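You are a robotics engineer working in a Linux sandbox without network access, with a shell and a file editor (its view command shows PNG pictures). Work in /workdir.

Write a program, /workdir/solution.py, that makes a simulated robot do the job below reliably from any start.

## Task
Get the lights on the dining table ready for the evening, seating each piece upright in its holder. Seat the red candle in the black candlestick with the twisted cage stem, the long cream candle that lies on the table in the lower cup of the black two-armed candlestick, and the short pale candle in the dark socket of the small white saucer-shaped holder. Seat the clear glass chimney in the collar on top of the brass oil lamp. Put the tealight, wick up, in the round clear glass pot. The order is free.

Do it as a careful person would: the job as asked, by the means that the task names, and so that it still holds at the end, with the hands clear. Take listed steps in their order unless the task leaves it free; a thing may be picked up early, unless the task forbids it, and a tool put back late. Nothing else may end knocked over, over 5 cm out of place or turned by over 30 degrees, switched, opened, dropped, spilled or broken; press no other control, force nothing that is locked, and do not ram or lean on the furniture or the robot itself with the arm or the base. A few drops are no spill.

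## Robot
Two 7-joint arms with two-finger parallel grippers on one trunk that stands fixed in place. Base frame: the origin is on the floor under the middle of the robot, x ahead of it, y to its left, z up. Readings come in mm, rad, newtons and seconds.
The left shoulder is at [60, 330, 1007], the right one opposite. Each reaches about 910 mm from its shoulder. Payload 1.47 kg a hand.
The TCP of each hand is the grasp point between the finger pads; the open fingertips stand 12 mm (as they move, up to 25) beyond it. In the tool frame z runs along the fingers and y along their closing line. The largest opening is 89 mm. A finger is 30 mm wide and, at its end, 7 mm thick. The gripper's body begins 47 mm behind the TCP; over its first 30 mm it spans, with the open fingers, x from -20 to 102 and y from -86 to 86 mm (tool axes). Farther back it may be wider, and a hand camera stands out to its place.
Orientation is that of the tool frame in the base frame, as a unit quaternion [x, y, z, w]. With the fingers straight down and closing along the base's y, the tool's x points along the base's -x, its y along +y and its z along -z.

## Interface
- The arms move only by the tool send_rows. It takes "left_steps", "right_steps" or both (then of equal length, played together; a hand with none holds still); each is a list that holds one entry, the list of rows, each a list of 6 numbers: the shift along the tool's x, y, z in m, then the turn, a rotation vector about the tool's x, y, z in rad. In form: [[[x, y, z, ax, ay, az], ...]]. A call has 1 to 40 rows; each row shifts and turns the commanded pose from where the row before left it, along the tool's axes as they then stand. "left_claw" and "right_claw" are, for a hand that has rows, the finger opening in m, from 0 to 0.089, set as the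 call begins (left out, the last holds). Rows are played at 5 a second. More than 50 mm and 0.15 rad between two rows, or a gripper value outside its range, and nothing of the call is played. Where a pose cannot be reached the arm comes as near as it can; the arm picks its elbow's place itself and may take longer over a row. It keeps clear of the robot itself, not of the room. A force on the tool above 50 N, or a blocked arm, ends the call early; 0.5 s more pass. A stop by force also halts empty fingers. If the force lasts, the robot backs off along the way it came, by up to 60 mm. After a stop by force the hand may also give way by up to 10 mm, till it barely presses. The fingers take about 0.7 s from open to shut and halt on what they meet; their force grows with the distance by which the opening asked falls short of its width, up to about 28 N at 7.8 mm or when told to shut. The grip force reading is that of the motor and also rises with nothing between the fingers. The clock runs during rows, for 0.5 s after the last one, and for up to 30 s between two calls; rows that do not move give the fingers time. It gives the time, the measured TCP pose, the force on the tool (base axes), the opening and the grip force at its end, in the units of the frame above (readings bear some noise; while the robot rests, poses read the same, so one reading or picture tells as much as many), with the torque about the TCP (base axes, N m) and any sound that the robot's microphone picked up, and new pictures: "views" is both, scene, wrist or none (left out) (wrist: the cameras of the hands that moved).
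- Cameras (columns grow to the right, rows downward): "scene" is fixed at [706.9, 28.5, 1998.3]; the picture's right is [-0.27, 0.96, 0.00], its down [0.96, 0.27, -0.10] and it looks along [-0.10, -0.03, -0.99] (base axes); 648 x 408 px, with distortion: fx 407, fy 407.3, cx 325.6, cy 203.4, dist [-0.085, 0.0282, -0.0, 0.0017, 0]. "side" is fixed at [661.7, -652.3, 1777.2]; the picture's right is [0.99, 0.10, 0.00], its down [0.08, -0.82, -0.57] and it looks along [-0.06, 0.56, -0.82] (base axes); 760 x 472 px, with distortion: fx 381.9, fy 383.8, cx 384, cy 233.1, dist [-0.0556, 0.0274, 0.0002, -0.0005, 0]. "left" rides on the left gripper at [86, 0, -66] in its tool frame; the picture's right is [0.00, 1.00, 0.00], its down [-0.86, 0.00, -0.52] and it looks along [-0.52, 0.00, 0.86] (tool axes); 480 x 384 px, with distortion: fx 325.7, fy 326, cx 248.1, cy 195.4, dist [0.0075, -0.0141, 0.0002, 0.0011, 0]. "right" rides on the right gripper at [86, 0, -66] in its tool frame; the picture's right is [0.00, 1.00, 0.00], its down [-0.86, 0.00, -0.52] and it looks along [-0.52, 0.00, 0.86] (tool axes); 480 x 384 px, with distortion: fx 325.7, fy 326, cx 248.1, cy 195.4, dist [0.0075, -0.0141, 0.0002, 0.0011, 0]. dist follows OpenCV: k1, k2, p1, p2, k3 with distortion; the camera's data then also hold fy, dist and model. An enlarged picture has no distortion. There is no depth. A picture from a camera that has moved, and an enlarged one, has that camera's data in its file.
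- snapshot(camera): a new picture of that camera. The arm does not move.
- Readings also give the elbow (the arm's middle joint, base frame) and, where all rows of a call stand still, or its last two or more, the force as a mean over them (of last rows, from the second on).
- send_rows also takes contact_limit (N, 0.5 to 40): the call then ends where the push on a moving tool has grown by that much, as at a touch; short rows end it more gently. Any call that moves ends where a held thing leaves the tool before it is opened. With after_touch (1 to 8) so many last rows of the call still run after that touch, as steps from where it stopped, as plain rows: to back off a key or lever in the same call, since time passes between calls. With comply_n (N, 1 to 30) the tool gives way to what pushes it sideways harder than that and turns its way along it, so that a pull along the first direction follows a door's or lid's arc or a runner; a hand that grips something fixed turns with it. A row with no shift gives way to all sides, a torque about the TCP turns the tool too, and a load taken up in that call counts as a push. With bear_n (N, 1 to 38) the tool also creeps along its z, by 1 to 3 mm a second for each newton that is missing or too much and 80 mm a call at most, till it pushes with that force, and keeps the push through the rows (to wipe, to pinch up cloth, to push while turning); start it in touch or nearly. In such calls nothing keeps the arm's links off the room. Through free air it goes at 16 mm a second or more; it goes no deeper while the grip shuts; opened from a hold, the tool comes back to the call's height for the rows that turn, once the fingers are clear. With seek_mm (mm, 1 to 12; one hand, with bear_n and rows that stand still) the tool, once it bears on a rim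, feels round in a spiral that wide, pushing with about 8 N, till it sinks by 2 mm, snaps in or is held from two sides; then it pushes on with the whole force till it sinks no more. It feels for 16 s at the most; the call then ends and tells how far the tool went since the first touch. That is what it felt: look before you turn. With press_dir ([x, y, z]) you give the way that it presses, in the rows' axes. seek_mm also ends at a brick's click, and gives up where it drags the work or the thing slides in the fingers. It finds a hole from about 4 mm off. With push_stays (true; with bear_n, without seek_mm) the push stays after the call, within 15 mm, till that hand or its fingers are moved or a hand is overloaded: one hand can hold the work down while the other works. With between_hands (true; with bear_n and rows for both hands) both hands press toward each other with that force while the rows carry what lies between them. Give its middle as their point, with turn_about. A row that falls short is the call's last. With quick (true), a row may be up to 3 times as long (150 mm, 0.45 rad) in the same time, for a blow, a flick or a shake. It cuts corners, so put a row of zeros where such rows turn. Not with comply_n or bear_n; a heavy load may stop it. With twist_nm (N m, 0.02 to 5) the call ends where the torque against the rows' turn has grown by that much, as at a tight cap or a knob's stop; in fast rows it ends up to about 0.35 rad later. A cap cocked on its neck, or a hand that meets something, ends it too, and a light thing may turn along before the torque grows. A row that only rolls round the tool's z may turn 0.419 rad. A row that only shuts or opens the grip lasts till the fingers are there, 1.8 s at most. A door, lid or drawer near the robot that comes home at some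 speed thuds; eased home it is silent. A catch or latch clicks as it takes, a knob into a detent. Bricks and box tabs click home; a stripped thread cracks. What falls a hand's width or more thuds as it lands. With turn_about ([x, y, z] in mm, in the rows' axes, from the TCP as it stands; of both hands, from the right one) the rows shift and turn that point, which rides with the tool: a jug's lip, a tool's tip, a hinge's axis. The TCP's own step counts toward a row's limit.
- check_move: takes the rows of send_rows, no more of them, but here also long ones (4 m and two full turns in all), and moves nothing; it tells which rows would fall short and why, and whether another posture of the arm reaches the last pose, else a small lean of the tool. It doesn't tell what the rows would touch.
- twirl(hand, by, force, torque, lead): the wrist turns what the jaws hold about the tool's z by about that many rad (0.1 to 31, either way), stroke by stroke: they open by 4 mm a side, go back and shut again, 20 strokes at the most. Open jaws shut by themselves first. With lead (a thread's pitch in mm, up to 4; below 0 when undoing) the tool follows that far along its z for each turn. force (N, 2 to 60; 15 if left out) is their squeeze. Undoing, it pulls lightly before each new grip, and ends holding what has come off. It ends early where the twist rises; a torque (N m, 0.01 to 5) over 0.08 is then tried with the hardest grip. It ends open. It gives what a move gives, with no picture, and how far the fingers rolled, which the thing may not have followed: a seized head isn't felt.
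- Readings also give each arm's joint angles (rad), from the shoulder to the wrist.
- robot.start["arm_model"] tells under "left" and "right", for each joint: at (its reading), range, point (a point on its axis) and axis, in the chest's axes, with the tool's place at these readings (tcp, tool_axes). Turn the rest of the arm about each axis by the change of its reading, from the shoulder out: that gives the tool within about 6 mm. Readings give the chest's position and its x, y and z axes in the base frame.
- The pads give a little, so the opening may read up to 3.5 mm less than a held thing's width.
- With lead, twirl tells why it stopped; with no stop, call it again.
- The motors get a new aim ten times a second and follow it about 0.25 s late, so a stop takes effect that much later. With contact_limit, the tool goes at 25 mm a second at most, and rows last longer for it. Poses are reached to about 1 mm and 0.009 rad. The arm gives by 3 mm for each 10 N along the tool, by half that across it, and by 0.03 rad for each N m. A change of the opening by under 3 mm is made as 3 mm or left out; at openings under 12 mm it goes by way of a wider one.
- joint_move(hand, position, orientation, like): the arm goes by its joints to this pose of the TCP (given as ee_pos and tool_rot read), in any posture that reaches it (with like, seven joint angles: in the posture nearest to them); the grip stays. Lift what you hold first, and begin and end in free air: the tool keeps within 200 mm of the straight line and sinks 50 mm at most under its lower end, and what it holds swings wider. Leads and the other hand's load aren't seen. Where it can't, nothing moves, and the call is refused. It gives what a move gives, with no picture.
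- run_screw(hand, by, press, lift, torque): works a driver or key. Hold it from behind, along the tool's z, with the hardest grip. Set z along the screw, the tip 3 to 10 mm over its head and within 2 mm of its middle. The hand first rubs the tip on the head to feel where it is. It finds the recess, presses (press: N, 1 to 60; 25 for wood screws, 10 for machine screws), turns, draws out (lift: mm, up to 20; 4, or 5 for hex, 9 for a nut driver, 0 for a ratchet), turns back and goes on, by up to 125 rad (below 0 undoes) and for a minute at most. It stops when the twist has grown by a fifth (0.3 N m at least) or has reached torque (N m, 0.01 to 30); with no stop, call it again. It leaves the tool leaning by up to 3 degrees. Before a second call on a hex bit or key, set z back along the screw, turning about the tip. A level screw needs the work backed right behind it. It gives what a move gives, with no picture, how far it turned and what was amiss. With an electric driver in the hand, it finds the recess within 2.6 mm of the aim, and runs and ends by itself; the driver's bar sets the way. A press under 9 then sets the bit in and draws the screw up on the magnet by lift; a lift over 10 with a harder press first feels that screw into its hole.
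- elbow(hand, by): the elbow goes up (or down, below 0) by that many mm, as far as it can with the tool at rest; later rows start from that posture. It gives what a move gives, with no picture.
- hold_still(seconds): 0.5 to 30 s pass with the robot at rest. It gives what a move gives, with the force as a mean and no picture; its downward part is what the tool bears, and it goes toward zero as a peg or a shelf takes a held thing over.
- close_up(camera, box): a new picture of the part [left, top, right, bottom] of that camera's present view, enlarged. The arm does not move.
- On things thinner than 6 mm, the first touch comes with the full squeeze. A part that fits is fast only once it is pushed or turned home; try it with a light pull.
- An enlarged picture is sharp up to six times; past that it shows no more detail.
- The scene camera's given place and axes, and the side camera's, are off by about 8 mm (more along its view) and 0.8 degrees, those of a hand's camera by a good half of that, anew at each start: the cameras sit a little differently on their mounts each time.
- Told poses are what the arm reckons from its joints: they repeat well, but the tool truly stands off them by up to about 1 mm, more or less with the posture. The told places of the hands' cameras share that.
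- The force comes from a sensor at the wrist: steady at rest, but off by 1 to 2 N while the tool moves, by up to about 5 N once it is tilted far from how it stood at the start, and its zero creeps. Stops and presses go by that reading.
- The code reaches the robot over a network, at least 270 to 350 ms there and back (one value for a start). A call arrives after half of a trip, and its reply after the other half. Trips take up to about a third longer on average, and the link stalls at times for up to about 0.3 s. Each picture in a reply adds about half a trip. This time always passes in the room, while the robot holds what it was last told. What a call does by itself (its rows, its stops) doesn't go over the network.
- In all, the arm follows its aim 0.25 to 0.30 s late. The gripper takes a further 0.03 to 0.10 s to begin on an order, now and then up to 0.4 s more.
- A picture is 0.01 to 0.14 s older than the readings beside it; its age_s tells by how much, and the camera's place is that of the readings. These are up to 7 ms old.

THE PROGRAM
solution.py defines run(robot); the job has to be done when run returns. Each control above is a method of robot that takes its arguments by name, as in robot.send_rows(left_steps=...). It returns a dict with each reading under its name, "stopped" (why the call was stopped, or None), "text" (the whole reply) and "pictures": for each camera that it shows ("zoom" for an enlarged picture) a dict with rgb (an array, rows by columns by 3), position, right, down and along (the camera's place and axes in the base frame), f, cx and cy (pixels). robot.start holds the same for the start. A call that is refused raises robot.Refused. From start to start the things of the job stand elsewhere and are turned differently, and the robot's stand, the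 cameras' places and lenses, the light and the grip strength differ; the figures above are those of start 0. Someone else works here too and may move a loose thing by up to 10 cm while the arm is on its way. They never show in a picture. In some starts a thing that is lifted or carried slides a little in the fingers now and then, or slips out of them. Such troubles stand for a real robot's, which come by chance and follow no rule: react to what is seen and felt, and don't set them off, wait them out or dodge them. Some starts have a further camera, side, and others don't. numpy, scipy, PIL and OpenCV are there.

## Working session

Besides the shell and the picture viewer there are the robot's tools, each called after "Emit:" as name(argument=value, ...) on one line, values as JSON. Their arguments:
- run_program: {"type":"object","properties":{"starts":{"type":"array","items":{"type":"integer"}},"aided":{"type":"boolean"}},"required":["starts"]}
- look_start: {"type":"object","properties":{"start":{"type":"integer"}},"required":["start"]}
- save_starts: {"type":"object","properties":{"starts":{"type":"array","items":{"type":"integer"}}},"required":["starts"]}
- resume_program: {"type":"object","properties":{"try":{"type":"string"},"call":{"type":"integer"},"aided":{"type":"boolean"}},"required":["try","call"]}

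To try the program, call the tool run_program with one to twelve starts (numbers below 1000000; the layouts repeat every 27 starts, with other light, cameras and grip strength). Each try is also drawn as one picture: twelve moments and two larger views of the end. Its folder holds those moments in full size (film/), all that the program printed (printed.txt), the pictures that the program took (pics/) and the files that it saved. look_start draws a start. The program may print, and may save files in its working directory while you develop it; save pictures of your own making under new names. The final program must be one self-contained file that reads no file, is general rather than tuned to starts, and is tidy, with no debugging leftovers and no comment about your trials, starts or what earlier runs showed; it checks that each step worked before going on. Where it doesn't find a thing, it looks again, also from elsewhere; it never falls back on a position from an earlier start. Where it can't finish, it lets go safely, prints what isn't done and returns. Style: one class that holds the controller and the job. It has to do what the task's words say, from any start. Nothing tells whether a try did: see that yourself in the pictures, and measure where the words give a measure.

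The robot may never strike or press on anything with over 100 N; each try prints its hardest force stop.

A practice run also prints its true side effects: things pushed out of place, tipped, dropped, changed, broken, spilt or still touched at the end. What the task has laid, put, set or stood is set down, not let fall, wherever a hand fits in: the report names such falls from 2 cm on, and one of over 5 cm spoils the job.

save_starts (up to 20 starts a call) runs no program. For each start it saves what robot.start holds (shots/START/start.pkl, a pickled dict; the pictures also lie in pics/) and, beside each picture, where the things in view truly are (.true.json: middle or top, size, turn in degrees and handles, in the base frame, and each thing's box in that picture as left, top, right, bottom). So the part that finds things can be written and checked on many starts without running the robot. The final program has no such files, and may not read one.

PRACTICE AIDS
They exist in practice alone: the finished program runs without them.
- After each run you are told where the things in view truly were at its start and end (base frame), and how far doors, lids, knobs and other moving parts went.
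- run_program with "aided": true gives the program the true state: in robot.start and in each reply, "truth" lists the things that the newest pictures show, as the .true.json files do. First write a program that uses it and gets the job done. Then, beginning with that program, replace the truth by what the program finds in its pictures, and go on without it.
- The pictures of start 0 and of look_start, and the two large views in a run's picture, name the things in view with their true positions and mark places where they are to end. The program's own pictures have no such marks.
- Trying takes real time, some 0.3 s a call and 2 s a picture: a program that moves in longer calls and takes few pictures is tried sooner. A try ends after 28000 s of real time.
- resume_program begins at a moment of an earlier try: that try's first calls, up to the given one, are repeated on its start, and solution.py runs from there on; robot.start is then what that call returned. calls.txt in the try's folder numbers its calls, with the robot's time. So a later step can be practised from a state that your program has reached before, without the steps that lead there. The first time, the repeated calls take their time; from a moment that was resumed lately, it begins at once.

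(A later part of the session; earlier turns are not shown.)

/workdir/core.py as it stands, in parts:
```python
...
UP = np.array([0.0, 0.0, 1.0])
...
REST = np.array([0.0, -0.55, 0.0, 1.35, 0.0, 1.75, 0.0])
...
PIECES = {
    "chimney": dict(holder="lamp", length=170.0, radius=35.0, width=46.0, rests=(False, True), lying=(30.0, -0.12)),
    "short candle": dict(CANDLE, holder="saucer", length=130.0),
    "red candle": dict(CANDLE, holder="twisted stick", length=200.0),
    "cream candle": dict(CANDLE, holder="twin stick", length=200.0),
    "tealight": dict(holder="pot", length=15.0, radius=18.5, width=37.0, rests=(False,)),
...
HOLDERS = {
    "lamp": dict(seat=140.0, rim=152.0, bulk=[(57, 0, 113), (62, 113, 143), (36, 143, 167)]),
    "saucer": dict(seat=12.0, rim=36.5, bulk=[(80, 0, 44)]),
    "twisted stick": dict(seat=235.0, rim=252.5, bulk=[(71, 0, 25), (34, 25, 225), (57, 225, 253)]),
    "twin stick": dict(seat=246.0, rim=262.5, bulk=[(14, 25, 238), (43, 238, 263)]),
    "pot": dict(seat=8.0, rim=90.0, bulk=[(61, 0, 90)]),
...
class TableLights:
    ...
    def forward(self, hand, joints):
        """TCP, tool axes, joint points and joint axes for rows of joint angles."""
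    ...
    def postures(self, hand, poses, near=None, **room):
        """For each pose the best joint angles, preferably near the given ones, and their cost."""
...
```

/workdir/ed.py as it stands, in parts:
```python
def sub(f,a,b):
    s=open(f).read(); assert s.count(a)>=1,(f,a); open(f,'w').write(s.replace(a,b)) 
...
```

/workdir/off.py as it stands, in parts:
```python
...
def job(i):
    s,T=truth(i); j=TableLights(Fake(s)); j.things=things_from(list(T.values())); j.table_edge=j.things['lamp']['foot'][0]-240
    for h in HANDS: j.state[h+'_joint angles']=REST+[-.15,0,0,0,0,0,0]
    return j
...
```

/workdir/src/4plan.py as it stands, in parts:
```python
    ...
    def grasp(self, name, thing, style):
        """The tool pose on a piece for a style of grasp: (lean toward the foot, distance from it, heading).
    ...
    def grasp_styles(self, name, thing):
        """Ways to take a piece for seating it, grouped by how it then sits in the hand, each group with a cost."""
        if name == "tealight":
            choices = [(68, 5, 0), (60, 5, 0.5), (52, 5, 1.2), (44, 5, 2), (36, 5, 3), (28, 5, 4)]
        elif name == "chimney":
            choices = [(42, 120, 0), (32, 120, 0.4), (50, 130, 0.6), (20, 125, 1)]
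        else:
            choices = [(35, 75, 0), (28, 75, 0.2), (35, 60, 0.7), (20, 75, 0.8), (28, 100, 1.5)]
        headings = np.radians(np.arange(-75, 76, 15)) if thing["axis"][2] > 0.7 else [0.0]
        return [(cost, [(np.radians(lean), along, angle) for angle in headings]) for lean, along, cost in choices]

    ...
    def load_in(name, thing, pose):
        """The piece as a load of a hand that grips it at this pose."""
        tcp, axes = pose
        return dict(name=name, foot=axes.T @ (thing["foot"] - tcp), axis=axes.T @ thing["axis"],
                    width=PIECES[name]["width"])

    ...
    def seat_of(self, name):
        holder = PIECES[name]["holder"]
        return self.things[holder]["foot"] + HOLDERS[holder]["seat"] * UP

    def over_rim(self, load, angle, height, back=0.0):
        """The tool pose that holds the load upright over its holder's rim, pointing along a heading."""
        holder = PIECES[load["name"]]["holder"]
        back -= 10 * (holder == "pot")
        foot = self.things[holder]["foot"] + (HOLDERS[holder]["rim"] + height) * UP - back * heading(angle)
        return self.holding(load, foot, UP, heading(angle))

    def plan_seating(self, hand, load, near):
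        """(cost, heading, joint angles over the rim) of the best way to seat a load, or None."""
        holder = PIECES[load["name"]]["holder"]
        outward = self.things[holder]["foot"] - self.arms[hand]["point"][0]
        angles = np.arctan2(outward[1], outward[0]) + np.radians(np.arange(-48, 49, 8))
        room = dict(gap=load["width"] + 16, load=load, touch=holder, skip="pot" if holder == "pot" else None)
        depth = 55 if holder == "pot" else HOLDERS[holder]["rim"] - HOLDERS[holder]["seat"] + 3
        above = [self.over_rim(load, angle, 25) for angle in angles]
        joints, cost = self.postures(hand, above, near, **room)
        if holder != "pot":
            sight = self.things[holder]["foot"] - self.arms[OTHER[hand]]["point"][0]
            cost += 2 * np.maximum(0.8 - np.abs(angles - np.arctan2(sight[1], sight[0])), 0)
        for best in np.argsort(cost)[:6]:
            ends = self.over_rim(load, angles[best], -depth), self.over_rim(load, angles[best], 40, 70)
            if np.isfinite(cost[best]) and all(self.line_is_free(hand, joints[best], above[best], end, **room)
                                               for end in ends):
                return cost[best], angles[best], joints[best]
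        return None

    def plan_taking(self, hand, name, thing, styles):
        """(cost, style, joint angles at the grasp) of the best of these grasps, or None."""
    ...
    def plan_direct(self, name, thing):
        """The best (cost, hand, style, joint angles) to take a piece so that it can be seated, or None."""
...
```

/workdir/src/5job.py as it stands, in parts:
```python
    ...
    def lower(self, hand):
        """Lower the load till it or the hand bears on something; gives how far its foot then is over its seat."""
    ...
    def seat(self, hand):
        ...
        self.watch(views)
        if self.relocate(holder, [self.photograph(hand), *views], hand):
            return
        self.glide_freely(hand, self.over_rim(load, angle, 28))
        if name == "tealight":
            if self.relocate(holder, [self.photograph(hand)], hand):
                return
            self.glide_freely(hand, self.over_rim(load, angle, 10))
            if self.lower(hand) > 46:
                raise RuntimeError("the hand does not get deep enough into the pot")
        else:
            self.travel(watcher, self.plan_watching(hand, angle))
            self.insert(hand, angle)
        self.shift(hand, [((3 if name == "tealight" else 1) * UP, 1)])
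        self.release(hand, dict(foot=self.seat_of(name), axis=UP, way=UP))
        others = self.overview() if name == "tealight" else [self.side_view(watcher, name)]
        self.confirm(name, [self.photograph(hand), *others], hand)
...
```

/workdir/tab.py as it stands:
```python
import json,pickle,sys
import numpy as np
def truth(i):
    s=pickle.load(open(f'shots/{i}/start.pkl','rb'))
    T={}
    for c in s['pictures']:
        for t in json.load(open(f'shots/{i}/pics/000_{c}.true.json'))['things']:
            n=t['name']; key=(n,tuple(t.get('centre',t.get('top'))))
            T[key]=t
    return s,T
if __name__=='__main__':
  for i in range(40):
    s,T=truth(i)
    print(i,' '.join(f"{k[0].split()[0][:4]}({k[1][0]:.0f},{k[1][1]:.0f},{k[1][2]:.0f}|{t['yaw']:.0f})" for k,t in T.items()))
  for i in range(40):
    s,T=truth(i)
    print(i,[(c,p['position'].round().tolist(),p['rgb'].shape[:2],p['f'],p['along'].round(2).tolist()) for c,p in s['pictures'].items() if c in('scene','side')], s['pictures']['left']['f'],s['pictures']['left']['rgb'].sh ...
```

```bash
cd /workdir && cat > t19.py <<'E'
from off import *
np.set_printoptions(precision=2,suppress=True,linewidth=200)
j=job(15); h='right'
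print(j.arms[h]['range'], j.arms[h]['point'])
for n in PIECES:
    if n!='tealight': j.things[n]=dict(foot=j.seat_of(n),axis=UP.copy(),way=UP)
th=j.things['tealight']
for extra,styles in j.grasp_styles('tealight',th):
    tk=j.plan_taking(h,'tealight',th,styles)
    print(np.degrees(styles[0][0]),tk and (tk[0],np.degrees(tk[1][2])))
    load=j.load_in('tealight',th,j.grasp('tealight',th,styles[5]))
    out=j.things['pot']['foot']-j.arms[h]['point'][0]; a=np.arctan2(out[1],out[0])
    for hgt in (25,0,-30,-55):
        row=[]
        for back in (0,10,20,30,40,50,60):
            p=j.over_rim(load,a,hgt,back)
            q,c=j.postures(h,[p],REST,gap=53,load=load,touch='pot',skip='pot')
            tcp=j.forward(h,q)[0][0]
            row.append(f"{c[0]:.1f}/{np.linalg.norm(tcp-p[0]):.0f}")
        print('   ',hgt,row,q[0])
E
python3 t19.py
```

```text
[[-3.05  3.05]
 [-2.02  2.06]
 [-3.05  3.05]
 [-0.05  3.16]
 [-3.05  3.05]
 [-1.66  3.11]
 [-3.05  3.05]] [[  59.97 -330.12 1006.9 ]
 [  59.97 -330.12 1006.9 ]
 [  17.04 -406.31 1286.6 ]
 [  56.75 -375.02 1301.1 ]
 [ 304.72 -190.62 1467.7 ]
 [ 304.72 -190.62 1467.7 ]
 [ 364.44 -143.55 1370.8 ]]
68.0 (np.float64(0.6001163738436097), np.float64(-14.999999999999998))
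    25 ['inf/96', 'inf/87', 'inf/77', 'inf/67', 'inf/57', 'inf/47', 'inf/37'] [ 0.14  1.27  0.    0.36 -0.    1.1   0.  ]
    0 ['inf/91', 'inf/81', 'inf/69', 'inf/57', 'inf/54', 'inf/42', 'inf/35'] [ 0.14  1.26  0.    0.45 -0.    1.03  0.  ]
    -30 ['inf/81', 'inf/77', 'inf/70', 'inf/62', 'inf/54', 'inf/45', 'inf/36'] [ 0.13  1.23  0.01  0.58 -0.02  0.93  0.  ]
    -55 ['inf/90', 'inf/81', 'inf/73', 'inf/64', 'inf/55', 'inf/46', 'inf/38'] [ 0.13  1.22  0.01  0.68 -0.01  0.84  0.  ]
59.99999999999999 (np.float64(0.6323326619119164), np.float64(-14.999999999999998))
    25 ['inf/57', 'inf/53', 'inf/46', 'inf/37', 'inf/29', 'inf/20', 'inf/13'] [ 0.13  1.14  0.01  0.66 -0.01  0.81  0.  ]
    0 ['inf/64', 'inf/55', 'inf/47', 'inf/38', 'inf/29', 'inf/20', 'inf/7'] [ 0.14  1.36  0.01  0.32 -0.01  0.93  0.  ]
    -30 ['inf/66', 'inf/57', 'inf/48', 'inf/38', 'inf/28', 'inf/15', 'inf/5'] [ 0.13  1.42  0.01  0.3  -0.01  0.9   0.  ]
    -55 ['inf/66', 'inf/54', 'inf/45', 'inf/38', 'inf/29', 'inf/19', 'inf/5'] [ 0.13  1.46  0.01  0.3  -0.01  0.86  0.  ]
52.0 (np.float64(0.6795360320286372), np.float64(-14.999999999999998))
    25 ['inf/43', 'inf/34', 'inf/25', 'inf/13', 'inf/0', '1.8/0', '1.1/0'] [ 0.12  1.05  0.03  0.9  -0.04  0.53  0.02]
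    0 ['inf/43', 'inf/30', 'inf/24', 'inf/12', '3.0/0', '1.7/0', '1.1/0'] [ 0.12  1.08  0.03  0.91 -0.04  0.48  0.02]
    -30 ['inf/43', 'inf/32', 'inf/22', 'inf/14', '3.0/0', '1.7/0', '1.1/0'] [ 0.13  1.13  0.02  0.92 -0.03  0.44  0.02]
    -55 ['inf/41', 'inf/31', 'inf/20', 'inf/13', 'inf/0', '1.8/0', '1.1/0'] [ 0.13  1.17  0.01  0.91 -0.02  0.4   0.01]
44.0 (np.float64(0.742984878559438), np.float64(-14.999999999999998))
    25 ['inf/22', 'inf/7', '2.5/0', '1.5/0', '0.9/0', '0.9/0', '0.9/0'] [ 0.14  0.97 -0.01  1.14  0.02  0.23 -0.01]
    0 ['inf/18', 'inf/7', '2.5/0', '1.5/0', '1.0/0', '0.9/0', '0.9/0'] [ 0.15  1.01 -0.02  1.14  0.04  0.19 -0.03]
    -30 ['inf/18', 'inf/8', '2.8/0', '1.6/0', '1.0/0', '1.0/0', '0.9/0'] [ 0.1   1.07  0.05  1.13 -0.13  0.15  0.09]
    -55 ['inf/19', 'inf/10', 'inf/0', '1.9/0', '1.1/0', '1.0/0', '1.0/0'] [ 0.1   1.12  0.05  1.11 -0.14  0.12  0.1 ]
36.0 (np.float64(0.796719607333181), np.float64(-75.0))
    25 ['inf/0', '1.7/0', '1.0/0', '1.0/0', '0.9/0', '0.9/0', '0.9/0'] [ 0.1   0.95  0.02  1.27 -0.18 -0.02  0.15]
    0 ['inf/1', '1.8/0', '1.1/0', '1.0/0', '1.0/0', '0.9/0', '0.9/0'] [ 0.11  1.    0.01  1.26 -0.18 -0.06  0.16]
    -30 ['inf/4', '2.4/0', '1.4/0', '1.1/0', '1.0/0', '1.0/0', '1.0/0'] [ 0.12  1.06 -0.    1.24 -0.16 -0.1   0.15]
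    -55 ['inf/7', '3.2/0', '1.7/0', '1.2/0', '1.1/0', '1.0/0', '1.0/0'] [ 0.12  1.12 -0.01  1.21 -0.13 -0.13  0.13]
28.0 (np.float64(2.224355771476302), np.float64(-75.0))
    25 ['1.7/0', '1.1/0', '1.0/0', '1.0/0', '1.0/0', '0.9/0', '0.9/0'] [ 0.14  0.98 -0.02  1.34 -0.06 -0.26  0.07]
    0 ['2.2/0', '1.5/0', '1.1/0', '1.0/0', '1.0/0', '1.0/0', '0.9/0'] [ 0.14  1.03 -0.01  1.32 -0.03 -0.3   0.03]
    -30 ['3.0/0', '1.9/0', '1.3/0', '1.1/0', '1.1/0', '1.0/0', '1.1/0'] [ 0.14  1.1   0.    1.29  0.   -0.33 -0.01]
    -55 ['inf/1', '2.2/0', '1.6/0', '1.1/0', '1.1/0', '1.1/0', '1.1/0'] [ 0.13  1.17  0.02  1.25  0.02 -0.35 -0.04]
```

```bash
cd /workdir && for d in runs/017_* runs/018_* runs/015_*; do echo $d $(grep -A12 'take tealight' $d/dev.txt | grep -E 'take tea|lower|in_holder' | cut -c1-110 | tr '\n' '|'); done; cat runs/018_start16/dev.txt | tail -14; ls runs/018_start16 runs/018_start16/film
```

```text
runs/017_start1 [214 425s] take tealight right 52.0 5 75.0 [-0.03 0.44 -0.15 2.08 1.05 0.87 -2.27]|[226 440s] take tealight right 52.0 5 0.0 [-0.21 0.46 0.07 2.4 -0.17 -0.38 0.02]|[247 479s] lower 31.6 [0.8, 1.1, -0.1]|[253 485s] in_holder tealight True 0.97 3.0 [10.03 -5.39 -3.27] [-0.05 0.07] (array([ 880., -255., 775.]), |
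runs/017_start3 [193 378s] take tealight right 52.0 5 45.0 [-0.21 1.17 0.24 0.94 0.49 0.69 -1.27]|[213 415s] lower 32.0 [0.7, -0.2, 0.3]|[219 421s] in_holder tealight True 1.0 1.0 [12.59 -0.13 -2.56] [-0.01 -0. ] (array([ 872., -211., 775.]), 0|
runs/017_start4 [192 389s] take tealight right 68.0 5 0.0 [-0.15 0.99 0.03 1.2 0.04 0.57 -0.17]|[202 404s] take tealight right 60.0 5 30.0 [-0.19 1.11 0.11 1. 0.37 0.65 -0.94]|[222 442s] lower 30.8 [-0.2, 0.1, 0.2]|[228 449s] in_holder tealight True 0.94 1.8 [ 6. 7.52 -1.07] [-0.01 -0. ] (array([ 824., -250., 775.]), |
runs/017_start5 [192 381s] take tealight right 60.0 5 0.0 [-0.01 0.63 0. 1.94 0.04 0.05 -0.05]|[212 420s] lower 26.2 [0.0, 0.8, 0.5]|[218 426s] in_holder tealight True 0.98 2.0 [16.32 5.58 -1.11] [-0.02 0. ] (array([ 875., -366., 775.]), |
runs/017_start6 [196 397s] take tealight right 68.0 5 -15.0 [-0.09 0.99 -0.05 1.2 -0.02 0.58 0.17]|[216 436s] lower 22.5 [-0.7, 0.7, 0.6]|[222 444s] in_holder tealight True 0.91 1.0 [ 9.01 -5.06 -2.1 ] [0. 0.02] (array([ 802., -193., 775.]), 0,|
runs/017_start7 [251 483s] take tealight right 52.0 5 0.0 [-0.18 0.82 0.11 1.68 0.23 -0.02 -0.36]|[271 518s] lower 33.5 [-0.3, 0.2, 0.9]|[277 524s] in_holder tealight True 0.97 1.2 [ 8.67 -9.57 -0.48] [0.04 0.09] (array([ 905., -346., 775.]), 0,|
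runs/018_start10 [193 376s] take tealight right 52.0 5 15.0 [ 0.25 0.89 0.01 1.55 -0.04 0.03 0.03]|[213 415s] lower 32.6 [0.5, -0.6, 0.5]|[219 422s] in_holder tealight True 0.98 1.0 [10.32 5.91 -1.05] [0.02 0.05] (array([ 897., -289., 775.]), 0,|
runs/018_start11 [215 417s] take tealight right 52.0 5 15.0 [ 0.04 0.49 0.09 2.34 -0.15 -0.35 0. ]|[236 455s] lower 34.4 [0.0, -0.2, -0.1]|[242 461s] in_holder tealight True 0.99 2.5 [10.9 -0.21 -2.66] [-0.02 0.01] (array([ 880., -250., 775.]), |
runs/018_start12 [215 412s] take tealight right 60.0 5 0.0 [ 0.13 0.51 -0.08 2.17 -0.01 -0.06 0.08]|[235 449s] lower 27.4 [1.7, -1.3, 1.2]|[241 455s] in_holder tealight True 0.98 2.4 [ 5.33 6.47 -1.9 ] [-0.04 0.02] (array([ 837., -157., 775.]), |
runs/018_start13 [233 457s] take tealight right 52.0 5 -75.0 [-0.1 0.5 0.01 2. -1.1 0.71 2.11]|[253 497s] lower 32.6 [-0.8, 0.4, -0.3]|[259 503s] in_holder tealight True 0.94 1.5 [ 7.06 -3.66 -1.67] [0.08 0.07] (array([ 879., -386., 775.]), 0,|
runs/018_start14 [192 390s] take tealight right 52.0 5 0.0 [-0.05 1.21 -0. 0.94 0.09 0.33 -0.13]|[212 428s] lower 33.2 [-0.4, 0.5, 1.0]|[218 435s] in_holder tealight True 0.96 2.2 [4.23 5.14 0.19] [-0.02 0.05] (array([ 824., -139., 775.]), 0, |
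runs/018_start15
runs/018_start16 [192 374s] take tealight right 60.0 5 0.0 [-0.12 0.58 0.07 2.03 0.21 0.01 -0.29]|[212 413s] lower 26.3 [0.1, -0.5, 1.2]|[218 419s] in_holder tealight True 0.99 1.9 [ 4.66 9.75 -3.94] [-0.01 -0.01] (array([ 815., -139., 775.]), |
runs/018_start17 [193 389s] take tealight right 60.0 5 0.0 [ 0. 0.58 -0. 2.03 -0.01 0.01 0.02]|[213 428s] lower 25.8 [0.5, 2.9, 0.5]|[219 434s] in_holder tealight True 1.0 1.0 [14.51 -3.43 0.29] [-0.01 0.03] (array([ 845., -231., 775.]), 0|
runs/018_start8 [197 374s] take tealight right 60.0 5 -15.0 [-0.14 1.1 -0.06 1.06 0.01 0.46 0.1 ]|[217 412s] lower 26.7 [-1.2, 0.5, 1.5]|[223 418s] in_holder tealight True 0.93 1.0 [10.6 -1.28 -0.24] [0.01 0.04] (array([ 795., -332., 775.]), 0,|
runs/018_start9 [191 379s] take tealight right 68.0 5 75.0 [-0.38 0.64 0.14 1.7 0.4 0.84 -1.86]|[211 416s] lower 23.4 [-0.7, -2.0, 0.3]|[217 423s] in_holder tealight True 0.96 1.3 [ 6.39 4.97 -1.1 ] [ 0. -0.02] (array([ 651., -313., 775.]), |
runs/015_start0 [190 351s] take tealight right 60.0 5 -15.0 [-0.1 0.78 -0.08 1.66 -0.03 0.18 0.15]|[210 389s] lower 25.2 [0.1, -1.5, 0.8]|[216 395s] in_holder tealight True 0.98 1.0 [ 8.72 1.32 -1.46] [-0.02 0.04] (array([ 870., -272., 775.]), |
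runs/015_start1
runs/015_start2 [197 375s] take tealight right 68.0 5 15.0 [-0.17 0.38 0.23 2.29 0. 0.1 -0.23]|[217 413s] lower 21.6 [-0.7, -0.5, 0.6]|[223 420s] in_holder tealight True 0.96 1.4 [10.42 -0.92 -2.19] [-0.03 0.03] (array([ 811., -355., 775.]), |
runs/015_start3
[183 360s]   stopped send_rows stopped in row 21 (left hand): the force on the tool changed by as much as 
[183 360s]  lower -1.5 [-0.1, -3.8, 0.2]
[188 366s]  in_holder cream candle True 0.99 1.8 [-0.75  1.05 -4.02] [0. 0.] (array([ 834.,  118., 1106.]), 0, 58.0)
[192 374s] direct tealight (np.float64(1.7), 'right')
[192 374s] take tealight right 60.0 5 0.0 [-0.12  0.58  0.07  2.03  0.21  0.01 -0.29]
[197 381s]  relocate tealight False [0.99 1.  ] (array([ 0.6, -0.8,  0.1]), 0)
[199 385s]  relocate tealight False [1. 1.] (array([ 1.2, -0.7,  0.1]), 0)
[203 394s]  took True 36.4
[208 398s]  relocate pot False [0.83 1.84] (array([ 0.6,  0.2, -0.4]), 0)
[210 404s]  relocate pot False [0.78 0.44] (array([ 0.6,  0.3, -0.4]), 0)
[212 413s]   stopped send_rows stopped in row 28 (right hand): the force on the tool changed by as much as
[212 413s]  lower 26.3 [0.1, -0.5, 1.2]
[214 416s]   TRUTH moved tealight [ 819. -144.  806.] [ 815. -139.  775.] 0 47.0
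[218 419s]  in_holder tealight True 0.99 1.9 [ 4.66  9.75 -3.94] [-0.01 -0.01] (array([ 815., -139.,  775.]), 0, 47.0)
runs/018_start16:
calls.txt
dev.txt
film
film.png
log.pkl
pics
printed.txt
solution.py
states.pkl

runs/018_start16/film:
00_0s.png
01_16s.png
02_42s.png
03_86s.png
04_104s.png
05_132s.png
06_160s.png
07_204s.png
08_245s.png
09_290s.png
10_363s.png
11_424s.png
```

```bash
cd /workdir && cat ed.py && cat > e1.py <<'E'
from ed import *
sub('src/4plan.py','''        back -= 10 * (holder == "pot")
''','''        if holder == "pot":
            back -= np.interp(-load["axis"][2], np.sin(np.radians([37, 44])), [3, 10])
''')
sub('src/4plan.py','''        depth = 55 if holder == "pot" else HOLDERS[holder]["rim"] - HOLDERS[holder]["seat"] + 3
''','''        depth = 3 + (-58 * load["axis"][2] if holder == "pot" else HOLDERS[holder]["rim"] - HOLDERS[holder]["seat"])
''')
sub('src/4plan.py','''(44, 5, 2), (36, 5, 3), (28, 5, 4)]''','''(44, 5, 2), (37, 7, 3), (32, 7, 6)]''')
sub('src/5job.py','self.lower(hand) > 46','self.lower(hand) > 52')
E
python3 e1.py && python3 build.py && cat > t19.py <<'E'
from off import *
np.set_printoptions(precision=2,suppress=True,linewidth=200)
for dx in (-6,-3,0,3,6,10):
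  j=job(15); h='right'; j.things['pot']['foot'][0]+=dx
  for n in PIECES:
    if n!='tealight': j.things[n]=dict(foot=j.seat_of(n),axis=UP.copy(),way=UP)
  p=j.plan_direct('tealight',j.things['tealight']); print(dx,p and (p[0],np.degrees(p[2][0]),p[3]))
E
python3 t19.py; tail -5 runs/018_start15/dev.txt; grep -n "direct tealight" runs/018_start15/dev.txt | head -2; sed -n 185,200p runs/018_start15/calls.txt | cut -c1-150; cat stub.py rec.py
```

```text
def sub(f,a,b):
    s=open(f).read(); assert s.count(a)>=1,(f,a); open(f,'w').write(s.replace(a,b)) 
def between(f,a,b,new):
    s=open(f).read(); i=s.index(a); k=s.index(b,i) if b else len(s); open(f,'w').write(s[:i]+new+s[k:])
-6 (np.float64(5.214118412463865), np.float64(37.0), array([ 0.06,  0.66,  0.04,  1.83, -1.27,  1.  ,  2.34]))
-3 (np.float64(5.484958414482257), np.float64(37.0), array([ 0.06,  0.66,  0.04,  1.83, -1.27,  1.  ,  2.34]))
0 (np.float64(5.814667524612888), np.float64(37.0), array([ 0.06,  0.66,  0.04,  1.83, -1.27,  1.  ,  2.34]))
3 (np.float64(8.841027872241183), np.float64(32.0), array([ 0.09,  0.69,  0.05,  1.82, -1.33,  1.08,  2.41]))
6 (np.float64(9.118447260349976), np.float64(32.0), array([ 0.09,  0.69,  0.05,  1.82, -1.33,  1.08,  2.41]))
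10 None
[200 394s] !! tealight no hand can take it and seat it
[202 394s] direct tealight None
[202 394s] !! tealight no hand can take it and seat it
[204 394s] direct tealight None
[204 394s] !! tealight no hand can take it and seat it
55:[194 394s] direct tealight None
57:[196 394s] direct tealight None
185 379.5 s send_rows
186 380.6 s send_rows
187 382.3 s send_rows
188 385.7 s send_rows
189 386.1 s close_up
190 386.7 s snapshot
191 390.1 s joint_move
192 393.5 s joint_move
193 393.9 s close_up
194 394.5 s close_up
195 395.9 s close_up
196 396.4 s close_up
197 397.7 s close_up
198 398.2 s close_up
199 399.6 s close_up
200 400.1 s close_up
import sys; sys.path.insert(0,'/workdir')
from dev import run
import pickle
class Rec:
    """Wraps the robot and logs all calls."""
    def __init__(s,r): s._r=r; s.start=r.start; s.Refused=r.Refused; s._f=open('log.pkl','wb'); pickle.dump(('start',{},r.start),s._f); s._f.flush(); s.n=0
    def __getattr__(s,n):
        def f(**kw):
            try: rep=getattr(s._r,n)(**kw)
            except s._r.Refused as e:
                pickle.dump((n,kw,str(e)),s._f); s._f.flush(); s.n+=1; raise
            s.n+=1; pickle.dump((n,kw,rep),s._f); s._f.flush(); return rep
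        return f
def read(path):
    out=[]
    with open(path,'rb') as f:
        while True:
            try: out.append(pickle.load(f))
            except EOFError: return out
```

Emit:
run_program(starts=[15,18,19,20,21,22,23,24,25,26], aided=true)

```text
start 15: the program ran to its end; ended at 460 s after 218 calls; force stops 0; side effects: none; picture: runs/019_start15/film.png
truly, at the start (base frame, mm): spare candle middle [580.0, -120.0, 770.0], turned 180.0 degrees; twisted candlestick socket top [860.0, 200.0, 995.0], turned 180.0 degrees; spare candle middle [660.0, -200.0, 770.0], turned 180.0 degrees; twin candlestick low socket top [834.0, 18.0, 1006.0], turned 180.0 degrees; candle middle [590.0, 245.0, 770.0], turned 180.0 degrees; chamberstick socket top [710.0, 140.0, 772.0], turned 120.0 degrees; lamp chimney middle [588.0, 71.0, 845.0], turned -171.0 degrees; lamp gallery top [740.0, -100.0, 900.0], turned 180.0 degrees; tealight middle [646.0, -440.0, 767.0], turned 7.0 degrees; glass pot top [947.0, -209.0, 768.0], turned -5.0 degrees
truly, at the end (base frame, mm): spare candle middle [861.0, 199.0, 1095.0], turned 65.0 degrees; twisted candlestick socket top [860.0, 200.0, 995.0], turned 180.0 degrees; spare candle middle [833.0, 18.0, 1106.0], turned 107.0 degrees; twin candlestick low socket top [834.0, 18.0, 1006.0], turned 180.0 degrees; candle middle [711.0, 139.0, 837.0], turned 26.0 degrees; chamberstick socket top [710.0, 140.0, 772.0], turned 120.0 degrees; lamp chimney middle [741.0, -100.0, 985.0], turned 150.0 degrees; lamp gallery top [740.0, -100.0, 900.0], turned 180.0 degrees; tealight middle [950.0, -211.0, 775.0], turned 82.0 degrees; glass pot top [947.0, -209.0, 768.0], turned -4.0 degrees
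truly, parts that move: lamp wick wheel turns from 0 (shut) to 90 (open) degrees: 0 at the start, 0 to 0 on the way, 0 at the end
All five pieces are seated.

start 18: the program ran to its end; ended at 443 s after 219 calls; force stops 0; side effects: none; picture: runs/019_start18/film.png
truly, at the start (base frame, mm): spare candle middle [580.0, -20.0, 770.0], turned -180.0 degrees; twisted candlestick socket top [860.0, 300.0, 995.0], turned -180.0 degrees; spare candle middle [660.0, -100.0, 770.0], turned -180.0 degrees; twin candlestick low socket top [834.0, 118.0, 1006.0], turned 180.0 degrees; candle middle [590.0, 345.0, 770.0], turned -180.0 degrees; chamberstick socket top [710.0, 240.0, 772.0], turned 120.0 degrees; lamp chimney middle [701.0, 110.0, 845.0], turned 10.0 degrees; lamp gallery top [740.0, 0.0, 900.0], turned 180.0 degrees; tealight middle [557.0, -351.0, 767.0], turned -51.0 degrees; glass pot top [807.0, -389.0, 768.0], turned -150.0 degrees
truly, at the end (base frame, mm): spare candle middle [860.0, 301.0, 1095.0], turned 72.0 degrees; twisted candlestick socket top [860.0, 300.0, 995.0], turned -180.0 degrees; spare candle middle [835.0, 118.0, 1106.0], turned 59.0 degrees; twin candlestick low socket top [834.0, 118.0, 1006.0], turned -180.0 degrees; candle middle [710.0, 240.0, 837.0], turned 34.0 degrees; chamberstick socket top [710.0, 240.0, 772.0], turned 120.0 degrees; lamp chimney middle [741.0, -2.0, 985.0], turned 32.0 degrees; lamp gallery top [740.0, 0.0, 900.0], turned -180.0 degrees; tealight middle [815.0, -384.0, 775.0], turned 13.0 degrees; glass pot top [806.0, -390.0, 768.0], turned -150.0 degrees
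truly, parts that move: lamp wick wheel turns from 0 (shut) to 90 (open) degrees: 0 at the start, 0 to 0 on the way, 0 at the end
All five pieces are seated.

start 19: the program ran to its end; ended at 433 s after 219 calls; force stops 0; side effects: none; picture: runs/019_start19/film.png
truly, at the start (base frame, mm): spare candle middle [580.0, -20.0, 770.0], turned 180.0 degrees; twisted candlestick socket top [860.0, 300.0, 995.0], turned 180.0 degrees; spare candle middle [660.0, -100.0, 770.0], turned 180.0 degrees; twin candlestick low socket top [834.0, 118.0, 1006.0], turned 180.0 degrees; candle middle [590.0, 345.0, 770.0], turned 180.0 degrees; chamberstick socket top [710.0, 240.0, 772.0], turned 120.0 degrees; lamp chimney middle [657.0, 104.0, 845.0], turned -143.0 degrees; lamp gallery top [740.0, 0.0, 900.0], turned 180.0 degrees; tealight middle [618.0, -451.0, 767.0], turned 27.0 degrees; glass pot top [820.0, -251.0, 768.0], turned 98.0 degrees
truly, at the end (base frame, mm): spare candle middle [859.0, 300.0, 1095.0], turned 72.0 degrees; twisted candlestick socket top [860.0, 300.0, 995.0], turned 180.0 degrees; spare candle middle [834.0, 117.0, 1106.0], turned 59.0 degrees; twin candlestick low socket top [834.0, 118.0, 1006.0], turned 180.0 degrees; candle middle [710.0, 240.0, 837.0], turned 34.0 degrees; chamberstick socket top [710.0, 240.0, 772.0], turned 120.0 degrees; lamp chimney middle [740.0, -2.0, 985.0], turned -118.0 degrees; lamp gallery top [740.0, 0.0, 900.0], turned 180.0 degrees; tealight middle [830.0, -242.0, 775.0], turned 44.0 degrees; glass pot top [820.0, -251.0, 768.0], turned 98.0 degrees
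truly, parts that move: lamp wick wheel turns from 0 (shut) to 90 (open) degrees: 0 at the start, 0 to 0 on the way, 0 at the end
All five pieces are seated.

start 20: the program ran to its end; ended at 443 s after 220 calls; force stops 0; side effects: none; picture: runs/019_start20/film.png
truly, at the start (base frame, mm): spare candle middle [630.0, -70.0, 770.0], turned 180.0 degrees; twisted candlestick socket top [910.0, 250.0, 995.0], turned 180.0 degrees; spare candle middle [710.0, -150.0, 770.0], turned 180.0 degrees; twin candlestick low socket top [884.0, 67.0, 1006.0], turned 180.0 degrees; candle middle [640.0, 295.0, 770.0], turned 180.0 degrees; chamberstick socket top [760.0, 190.0, 772.0], turned 120.0 degrees; lamp chimney middle [680.0, 86.0, 845.0], turned 70.0 degrees; lamp gallery top [790.0, -50.0, 900.0], turned 180.0 degrees; tealight middle [686.0, -377.0, 767.0], turned -5.0 degrees; glass pot top [863.0, -372.0, 768.0], turned 105.0 degrees
truly, at the end (base frame, mm): spare candle middle [910.0, 251.0, 1095.0], turned 76.0 degrees; twisted candlestick socket top [910.0, 250.0, 995.0], turned 180.0 degrees; spare candle middle [885.0, 67.0, 1106.0], turned 64.0 degrees; twin candlestick low socket top [884.0, 67.0, 1006.0], turned 180.0 degrees; candle middle [760.0, 190.0, 837.0], turned 30.0 degrees; chamberstick socket top [760.0, 190.0, 772.0], turned 120.0 degrees; lamp chimney middle [792.0, -51.0, 985.0], turned 66.0 degrees; lamp gallery top [790.0, -50.0, 900.0], turned 180.0 degrees; tealight middle [870.0, -383.0, 775.0], turned -16.0 degrees; glass pot top [862.0, -373.0, 768.0], turned 106.0 degrees
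truly, parts that move: lamp wick wheel turns from 0 (shut) to 90 (open) degrees: 0 at the start, 0 to 0 on the way, 0 at the end
All five pieces are seated.

start 21: the program ran to its end; ended at 448 s after 217 calls; force stops 0; side effects: none; picture: runs/019_start21/film.png
truly, at the start (base frame, mm): spare candle middle [580.0, -70.0, 770.0], turned 180.0 degrees; twisted candlestick socket top [860.0, 250.0, 995.0], turned 180.0 degrees; spare candle middle [660.0, -150.0, 770.0], turned 180.0 degrees; twin candlestick low socket top [834.0, 68.0, 1006.0], turned 180.0 degrees; candle middle [590.0, 295.0, 770.0], turned 180.0 degrees; chamberstick socket top [710.0, 190.0, 772.0], turned 120.0 degrees; lamp chimney middle [724.0, 69.0, 845.0], turned -33.0 degrees; lamp gallery top [740.0, -50.0, 900.0], turned 180.0 degrees; tealight middle [585.0, -456.0, 767.0], turned -56.0 degrees; glass pot top [844.0, -292.0, 768.0], turned 132.0 degrees
truly, at the end (base frame, mm): spare candle middle [859.0, 250.0, 1095.0], turned 68.0 degrees; twisted candlestick socket top [860.0, 250.0, 995.0], turned 180.0 degrees; spare candle middle [833.0, 67.0, 1106.0], turned 55.0 degrees; twin candlestick low socket top [834.0, 68.0, 1006.0], turned 180.0 degrees; candle middle [711.0, 190.0, 837.0], turned 30.0 degrees; chamberstick socket top [710.0, 190.0, 772.0], turned 120.0 degrees; lamp chimney middle [741.0, -51.0, 985.0], turned -24.0 degrees; lamp gallery top [740.0, -50.0, 900.0], turned 180.0 degrees; tealight middle [851.0, -293.0, 775.0], turned 10.0 degrees; glass pot top [844.0, -292.0, 768.0], turned 131.0 degrees
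truly, parts that move: lamp wick wheel turns from 0 (shut) to 90 (open) degrees: 0 at the start, 0 to 0 on the way, 0 at the end
All five pieces are seated.

start 22: the program ran to its end; ended at 609 s after 306 calls; force stops 0; side effects: none; picture: runs/019_start22/film.png
truly, at the start (base frame, mm): spare candle middle [630.0, 30.0, 770.0], turned -180.0 degrees; twisted candlestick socket top [910.0, 350.0, 995.0], turned -180.0 degrees; spare candle middle [710.0, -50.0, 770.0], turned -180.0 degrees; twin candlestick low socket top [884.0, 168.0, 1006.0], turned 180.0 degrees; candle middle [640.0, 395.0, 770.0], turned -180.0 degrees; chamberstick socket top [760.0, 290.0, 772.0], turned 120.0 degrees; lamp chimney middle [760.0, 168.0, 845.0], turned 170.0 degrees; lamp gallery top [790.0, 50.0, 900.0], turned 180.0 degrees; tealight middle [613.0, -307.0, 767.0], turned 140.0 degrees; glass pot top [911.0, -177.0, 768.0], turned 139.0 degrees
truly, at the end (base frame, mm): spare candle middle [911.0, 350.0, 1095.0], turned 83.0 degrees; twisted candlestick socket top [910.0, 350.0, 995.0], turned -180.0 degrees; spare candle middle [884.0, 169.0, 1106.0], turned 55.0 degrees; twin candlestick low socket top [884.0, 168.0, 1006.0], turned -180.0 degrees; candle middle [760.0, 291.0, 837.0], turned 30.0 degrees; chamberstick socket top [760.0, 290.0, 772.0], turned 120.0 degrees; lamp chimney middle [789.0, 51.0, 985.0], turned -176.0 degrees; lamp gallery top [790.0, 50.0, 900.0], turned 180.0 degrees; tealight middle [919.0, -177.0, 775.0], turned -136.0 degrees; glass pot top [911.0, -177.0, 768.0], turned 138.0 degrees
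truly, parts that move: lamp wick wheel turns from 0 (shut) to 90 (open) degrees: 0 at the start, 0 to 0 on the way, 0 at the end
Setback: the short candle is no longer where it was
Setback: the short candle slipped out of the fingers
All five pieces are seated.

start 23: the program ran to its end; ended at 440 s after 219 calls; force stops 0; side effects: none; picture: runs/019_start23/film.png
truly, at the start (base frame, mm): spare candle middle [580.0, -20.0, 770.0], turned 180.0 degrees; twisted candlestick socket top [860.0, 300.0, 995.0], turned 180.0 degrees; spare candle middle [660.0, -100.0, 770.0], turned 180.0 degrees; twin candlestick low socket top [834.0, 118.0, 1006.0], turned 180.0 degrees; candle middle [590.0, 345.0, 770.0], turned 180.0 degrees; chamberstick socket top [710.0, 240.0, 772.0], turned 120.0 degrees; lamp chimney middle [572.0, 207.0, 845.0], turned 22.0 degrees; lamp gallery top [740.0, 0.0, 900.0], turned 180.0 degrees; tealight middle [612.0, -210.0, 767.0], turned -23.0 degrees; glass pot top [831.0, -377.0, 768.0], turned 38.0 degrees
truly, at the end (base frame, mm): spare candle middle [859.0, 300.0, 1095.0], turned 72.0 degrees; twisted candlestick socket top [860.0, 300.0, 995.0], turned 180.0 degrees; spare candle middle [834.0, 117.0, 1106.0], turned 58.0 degrees; twin candlestick low socket top [834.0, 118.0, 1006.0], turned 180.0 degrees; candle middle [711.0, 240.0, 837.0], turned 35.0 degrees; chamberstick socket top [710.0, 240.0, 772.0], turned 120.0 degrees; lamp chimney middle [740.0, 0.0, 985.0], turned 48.0 degrees; lamp gallery top [740.0, 0.0, 900.0], turned 180.0 degrees; tealight middle [844.0, -377.0, 775.0], turned -33.0 degrees; glass pot top [831.0, -378.0, 768.0], turned 38.0 degrees
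truly, parts that move: lamp wick wheel turns from 0 (shut) to 90 (open) degrees: 0 at the start, 0 to 0 on the way, 0 at the end
All five pieces are seated.

start 24: the program ran to its end; ended at 547 s after 282 calls; force stops 0; side effects: none; picture: runs/019_start24/film.png
truly, at the start (base frame, mm): spare candle middle [580.0, 30.0, 770.0], turned 180.0 degrees; twisted candlestick socket top [860.0, 350.0, 995.0], turned 180.0 degrees; spare candle middle [660.0, -50.0, 770.0], turned 180.0 degrees; twin candlestick low socket top [834.0, 168.0, 1006.0], turned 180.0 degrees; candle middle [590.0, 395.0, 770.0], turned 180.0 degrees; chamberstick socket top [710.0, 290.0, 772.0], turned 120.0 degrees; lamp chimney middle [584.0, 245.0, 845.0], turned -102.0 degrees; lamp gallery top [740.0, 50.0, 900.0], turned 180.0 degrees; tealight middle [581.0, -232.0, 767.0], turned 88.0 degrees; glass pot top [861.0, -228.0, 768.0], turned -154.0 degrees
truly, at the end (base frame, mm): spare candle middle [859.0, 349.0, 1095.0], turned 84.0 degrees; twisted candlestick socket top [860.0, 350.0, 995.0], turned 180.0 degrees; spare candle middle [835.0, 167.0, 1106.0], turned 75.0 degrees; twin candlestick low socket top [834.0, 168.0, 1006.0], turned 180.0 degrees; candle middle [711.0, 291.0, 837.0], turned 42.0 degrees; chamberstick socket top [710.0, 290.0, 772.0], turned 120.0 degrees; lamp chimney middle [740.0, 48.0, 985.0], turned -173.0 degrees; lamp gallery top [740.0, 50.0, 900.0], turned 180.0 degrees; tealight middle [872.0, -231.0, 775.0], turned 15.0 degrees; glass pot top [861.0, -228.0, 768.0], turned -154.0 degrees
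truly, parts that move: lamp wick wheel turns from 0 (shut) to 90 (open) degrees: 0 at the start, 0 to 0 on the way, 0 at the end
Setback: the tealight is no longer where it was
All five pieces are seated.

start 25: the program ran to its end; ended at 464 s after 236 calls; force stops 0; side effects: none; picture: runs/019_start25/film.png
truly, at the start (base frame, mm): spare candle middle [630.0, 30.0, 770.0], turned 180.0 degrees; twisted candlestick socket top [910.0, 350.0, 995.0], turned 180.0 degrees; spare candle middle [710.0, -50.0, 770.0], turned 180.0 degrees; twin candlestick low socket top [884.0, 167.0, 1006.0], turned 180.0 degrees; candle middle [640.0, 395.0, 770.0], turned 180.0 degrees; chamberstick socket top [760.0, 290.0, 772.0], turned 120.0 degrees; lamp chimney middle [604.0, 190.0, 845.0], turned -67.0 degrees; lamp gallery top [790.0, 50.0, 900.0], turned 180.0 degrees; tealight middle [760.0, -100.0, 767.0], turned 137.0 degrees; glass pot top [910.0, -293.0, 768.0], turned -125.0 degrees
truly, at the end (base frame, mm): spare candle middle [910.0, 349.0, 1095.0], turned 84.0 degrees; twisted candlestick socket top [910.0, 350.0, 995.0], turned 180.0 degrees; spare candle middle [884.0, 167.0, 1106.0], turned 63.0 degrees; twin candlestick low socket top [884.0, 167.0, 1006.0], turned 180.0 degrees; candle middle [759.0, 290.0, 837.0], turned 40.0 degrees; chamberstick socket top [760.0, 290.0, 772.0], turned 120.0 degrees; lamp chimney middle [791.0, 49.0, 985.0], turned -24.0 degrees; lamp gallery top [790.0, 50.0, 900.0], turned 180.0 degrees; tealight middle [918.0, -290.0, 775.0], turned 129.0 degrees; glass pot top [910.0, -293.0, 768.0], turned -125.0 degrees
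truly, parts that move: lamp wick wheel turns from 0 (shut) to 90 (open) degrees: 0 at the start, 0 to 0 on the way, 0 at the end
All five pieces are seated.

start 26: the program ran to its end; ended at 464 s after 217 calls; force stops 0; side effects: none; picture: runs/019_start26/film.png
truly, at the start (base frame, mm): spare candle middle [580.0, -70.0, 770.0], turned 180.0 degrees; twisted candlestick socket top [860.0, 250.0, 995.0], turned 180.0 degrees; spare candle middle [660.0, -150.0, 770.0], turned 180.0 degrees; twin candlestick low socket top [834.0, 68.0, 1006.0], turned 180.0 degrees; candle middle [590.0, 295.0, 770.0], turned 180.0 degrees; chamberstick socket top [710.0, 190.0, 772.0], turned 120.0 degrees; lamp chimney middle [723.0, 68.0, 845.0], turned 28.0 degrees; lamp gallery top [740.0, -50.0, 900.0], turned 180.0 degrees; tealight middle [768.0, -398.0, 767.0], turned 80.0 degrees; glass pot top [658.0, -358.0, 768.0], turned 15.0 degrees
truly, at the end (base frame, mm): spare candle middle [859.0, 249.0, 1095.0], turned 69.0 degrees; twisted candlestick socket top [860.0, 250.0, 995.0], turned 180.0 degrees; spare candle middle [835.0, 67.0, 1106.0], turned 55.0 degrees; twin candlestick low socket top [834.0, 68.0, 1006.0], turned 180.0 degrees; candle middle [710.0, 190.0, 837.0], turned 29.0 degrees; chamberstick socket top [710.0, 190.0, 772.0], turned 120.0 degrees; lamp chimney middle [742.0, -51.0, 985.0], turned 37.0 degrees; lamp gallery top [740.0, -50.0, 900.0], turned 180.0 degrees; tealight middle [657.0, -353.0, 775.0], turned 55.0 degrees; glass pot top [658.0, -359.0, 768.0], turned 15.0 degrees
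truly, parts that move: lamp wick wheel turns from 0 (shut) to 90 (open) degrees: 0 at the start, 0 to 0 on the way, 0 at the end
All five pieces are seated.
```

```bash
cd /workdir; tail -12 runs/019_start15/dev.txt | cut -c1-170; echo ---22; cut -c1-170 runs/019_start22/dev.txt | sed -n 10,50p; echo ---24; grep -A30 'direct tealight' runs/019_start24/dev.txt | head -30| cut -c1-170; echo ---25; grep -B2 -A6 'TRUTH' runs/019_start25/dev.txt | cut -c1-170
```

```text
[186 398s]  in_holder cream candle True 0.99 1.8 [-3.97 -0.05 -4.97] [ 0. -0.] (array([ 833.,   18., 1106.]), 0, 107.0)
[190 406s] direct tealight (np.float64(5.78), 'right')
[190 406s] take tealight right 37.0 7 -75.0 [ 0.06  0.66  0.04  1.83 -1.27  1.    2.35]
[195 416s]  relocate tealight False [0.99 1.06] (array([-0.5, -1.6, -0.2]), 0)
[197 420s]  relocate tealight False [1. 1.] (array([-0.4, -2. , -0.2]), 0)
[201 429s]  took True 36.0
[206 434s]  relocate pot False [0.68 1.5 ] (array([ 1.4, -0.9, -0.7]), 0)
[208 440s]  relocate pot False [0.5  0.33] (array([ 0.4, -0.6, -0.7]), 0)
[210 446s]   stopped send_rows stopped in row 13 (right hand): the force on the tool changed by as much as
[210 446s]  lower 48.8 [1.0, 0.1, -0.7]
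[212 449s]   TRUTH moved tealight [ 949. -209.  828.] [ 950. -211.  775.] 0 82.0
[216 452s]  in_holder tealight True 1.0 1.0 [ 4.3  -2.7  -0.63] [-0.05  0.02] (array([ 950., -211.,  775.]), 0, 82.0)
---22
[57 134s]   stopped send_rows stopped in row 23 (left hand): the force on the tool changed by as much as 
[57 134s]  lower -0.5 [0.1, 0.0, 0.1]
[62 140s]  in_holder chimney True 0.7 1.9 [-0.44 -0.36 -0.19] [-0. -0.] (array([789.,  51., 985.]), 0, -176.0)
[66 147s] direct short candle (np.float64(1.38), 'left')
[66 147s] take short candle left 35.0 75 0.0 [-0.44  0.78  0.13  1.5   0.53  1.15 -2.21]
[71 156s]  relocate short candle False [1.   1.95] (array([-0.9, -0.8,  0.3]), 90)
[72 161s]   TRUTH moved short candle [640. 395. 770.] [626. 458. 770.] 90 -180.0
[77 161s] !! short candle the short candle is no longer where it was
[107 217s] looked 759.3 566.0 missing set()
[109 217s] direct short candle (np.float64(1.43), 'left')
[109 217s] take short candle left 35.0 75 0.0 [-0.52  0.82  0.08  1.42  0.51  1.24 -2.27]
[114 238s]  relocate short candle False [1.   1.79] (array([-0.1, -1.1,  0.3]), 90)
[116 243s]  relocate short candle False [1. 1.] (array([ 0. , -1. ,  0.3]), 90)
[120 252s]   stopped send_rows stopped in row 6 (left hand): the held thing left the tool; the commanded p
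[120 252s] !! short candle the short candle slipped out of the fingers
[149 299s] looked 759.3 566.0 missing set()
[151 299s] direct short candle (np.float64(1.44), 'left')
[151 299s] take short candle left 35.0 75 0.0 [-0.52  0.83  0.08  1.39  0.51  1.26 -2.28]
[156 321s]  relocate short candle False [1.   1.79] (array([-0.8, -1. ,  0.3]), 90)
[158 326s]  relocate short candle False [1. 1.] (array([-0.5, -1.1,  0.3]), 90)
[162 335s]  took True 22.0
[167 341s]  relocate saucer False [0.95 2.73] (array([ 0.9, -1.7, -0.7]), 0)
[172 352s]  measure True [0.96 0.96 0.76 0.96] 0.85 [-0.97  1.23 -0.03] [-0.49  0.44  1.3 ] | off [ 2.97 -2.32 51.28] err [ 0.3 -1.6 -0.2] 1 [ 0.4 -1.2  0.6]
[175 355s]  measure True [0.98 0.98 0.98 0.72] 0.9 [0.28 0.09 0.  ] [-0.05 -0.25  0.14] | off [ 0.38  0.03 32.73] err [ 0.6 -1.3 -0.6] 0 [ 0.3 -1.5  0.7]
[177 364s]   stopped send_rows stopped in row 27 (left hand): the force on the tool changed by as much as 
[177 364s]  lower -0.6 [0.2, 0.2, 0.2]
[182 370s]  in_holder short candle True 0.99 1.7 [-1.37  2.36 -1.95] [-0.  0.] (array([760., 291., 837.]), 0, 30.0)
[187 380s] direct red candle (np.float64(1.57), 'left')
[187 380s] take red candle left 35.0 75 0.0 [ 0.26  0.73  0.13  1.64  0.78  0.72 -1.81]
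[192 387s]  relocate red candle False [0.94 1.7 ] (array([-1. ,  0.3,  0.3]), 90)
[194 393s]  relocate red candle False [1.   0.69] (array([-1. ,  0.7,  0.3]), 90)
[198 402s]  took True 22.0
[204 414s]  relocate twisted stick False [0.65 1.48] (array([ 0.1,  0. , -0.7]), 0)
[208 424s]  measure True [0.85 0.83 0.83 0.8 ] 0.96 [ 0.54  1.07 -0.  ] [ 0.18 -0.41  1.85] | off [-0.   -0.35 42.63] err [-0.3 -0.3  0.7] 0 [ 0.2 -0.4  1.1]
[211 427s]  measure True [0.83 0.81 0.83 0.74] 0.95 [ 0.38  0.24 -0.  ] [0.35 0.22 0.17] | off [ 0.42 -0.1  25.12] err [ 0.9 -0.3  0.4] 0 [ 0.6 -0.2  1.3]
[213 435s]   stopped send_rows stopped in row 22 (left hand): the force on the tool changed by as much as 
[213 435s]  lower -0.4 [0.5, 0.0, 0.1]
[218 442s]  in_holder red candle True 0.98 1.9 [-1.33  0.45 -2.8 ] [0. 0.] (array([ 911.,  350., 1095.]), 0, 83.0)
[222 449s] direct cream candle None
[222 449s] relay (np.float64(2.14), 'right')
[222 449s] take cream candle right -20.0 70.0 180.0 [ 0.23  0.93  0.05  1.22  0.37  0.94 -1.52]
---24
[215 434s] direct tealight (np.float64(2.36), 'right')
[215 434s] take tealight right 60.0 5 75.0 [ 0.1   0.42 -0.06  2.09  0.92  0.67 -2.01]
[220 439s]  relocate tealight False [1. 2.] (array([-0.8, -1. , -0.7]), 0)
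[221 444s]   TRUTH moved tealight [ 581. -232.  767.] [ 621. -293.  767.] 0 88.0
[224 444s] !! tealight the tealight is no longer where it was
[253 494s] looked 758.8 514.0 missing set()
[255 494s] direct tealight (np.float64(2.33), 'right')
[255 494s] take tealight right 60.0 5 75.0 [-0.    0.53 -0.09  1.91  0.84  0.79 -2.03]
[260 504s]  relocate tealight False [0.99 2.  ] (array([-0.8, -1.1, -0.7]), 0)
[262 508s]  relocate tealight False [0.94 1.  ] (array([-0.9, -0.7, -0.7]), 0)
[266 517s]  took True 35.9
[271 521s]  relocate pot False [0.78 2.39] (array([ 0.7, -0.9, -1.2]), 0)
[273 527s]  relocate pot False [0.71 0.42] (array([-0.1, -0.8, -1.2]), 0)
[275 535s]   stopped send_rows stopped in row 27 (right hand): the force on the tool changed by as much as
[275 535s]  lower 26.8 [0.4, -0.7, 1.1]
[277 538s]   TRUTH moved tealight [ 870. -226.  805.] [ 872. -231.  775.] 0 15.0
[281 542s]  in_holder tealight True 0.97 1.8 [11.94 -3.81 -2.86] [-0.03  0.02] (array([ 872., -231.,  775.]), 0, 15.0)
---25
[66 145s] take short candle left 35.0 75 0.0 [-0.45  0.78  0.13  1.5   0.53  1.15 -2.21]
[71 155s]  relocate short candle False [0.97 1.54] (array([-1. , -1.5, -1.9]), 90)
[72 160s]   TRUTH moved short candle [640. 395. 770.] [629. 446. 770.] 90 180.0
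[73 160s]   TRUTH moved short candle [629. 446. 770.] [625. 461. 770.] 90 180.0
[74 160s]   TRUTH moved short candle [625. 461. 770.] [621. 478. 770.] 90 180.0
[76 160s]  relocate short candle True [0.79 0.91] (array([  4.8, -76. ,  52.1]), 90)
[76 160s]  relocate short candle True [0.79 0.91] (array([  4.8, -76. ,  52.1]), 90)
[77 168s]  took False 43.6
[80 171s] direct short candle (np.float64(1.46), 'left')
[80 171s] take short candle left 35.0 75 0.0 [-0.54  0.84  0.07  1.37  0.5   1.28 -2.3 ]
[85 178s]  relocate short candle False [1.   1.67] (array([-1.2, -1.3, -1.9]), 90)
--
[229 453s]   stopped send_rows stopped in row 20 (right hand): the force on the tool changed by as much as
[229 453s]  lower 38.1 [0.2, -0.5, 0.9]
[231 456s]   TRUTH moved tealight [ 918. -293.  813.] [ 918. -290.  775.] 0 129.0
[235 459s]  in_holder tealight True 0.96 2.0 [ 7.66  3.81 -0.62] [-0.02 -0.03] (array([ 918., -290.,  775.]), 0, 129.0)
```

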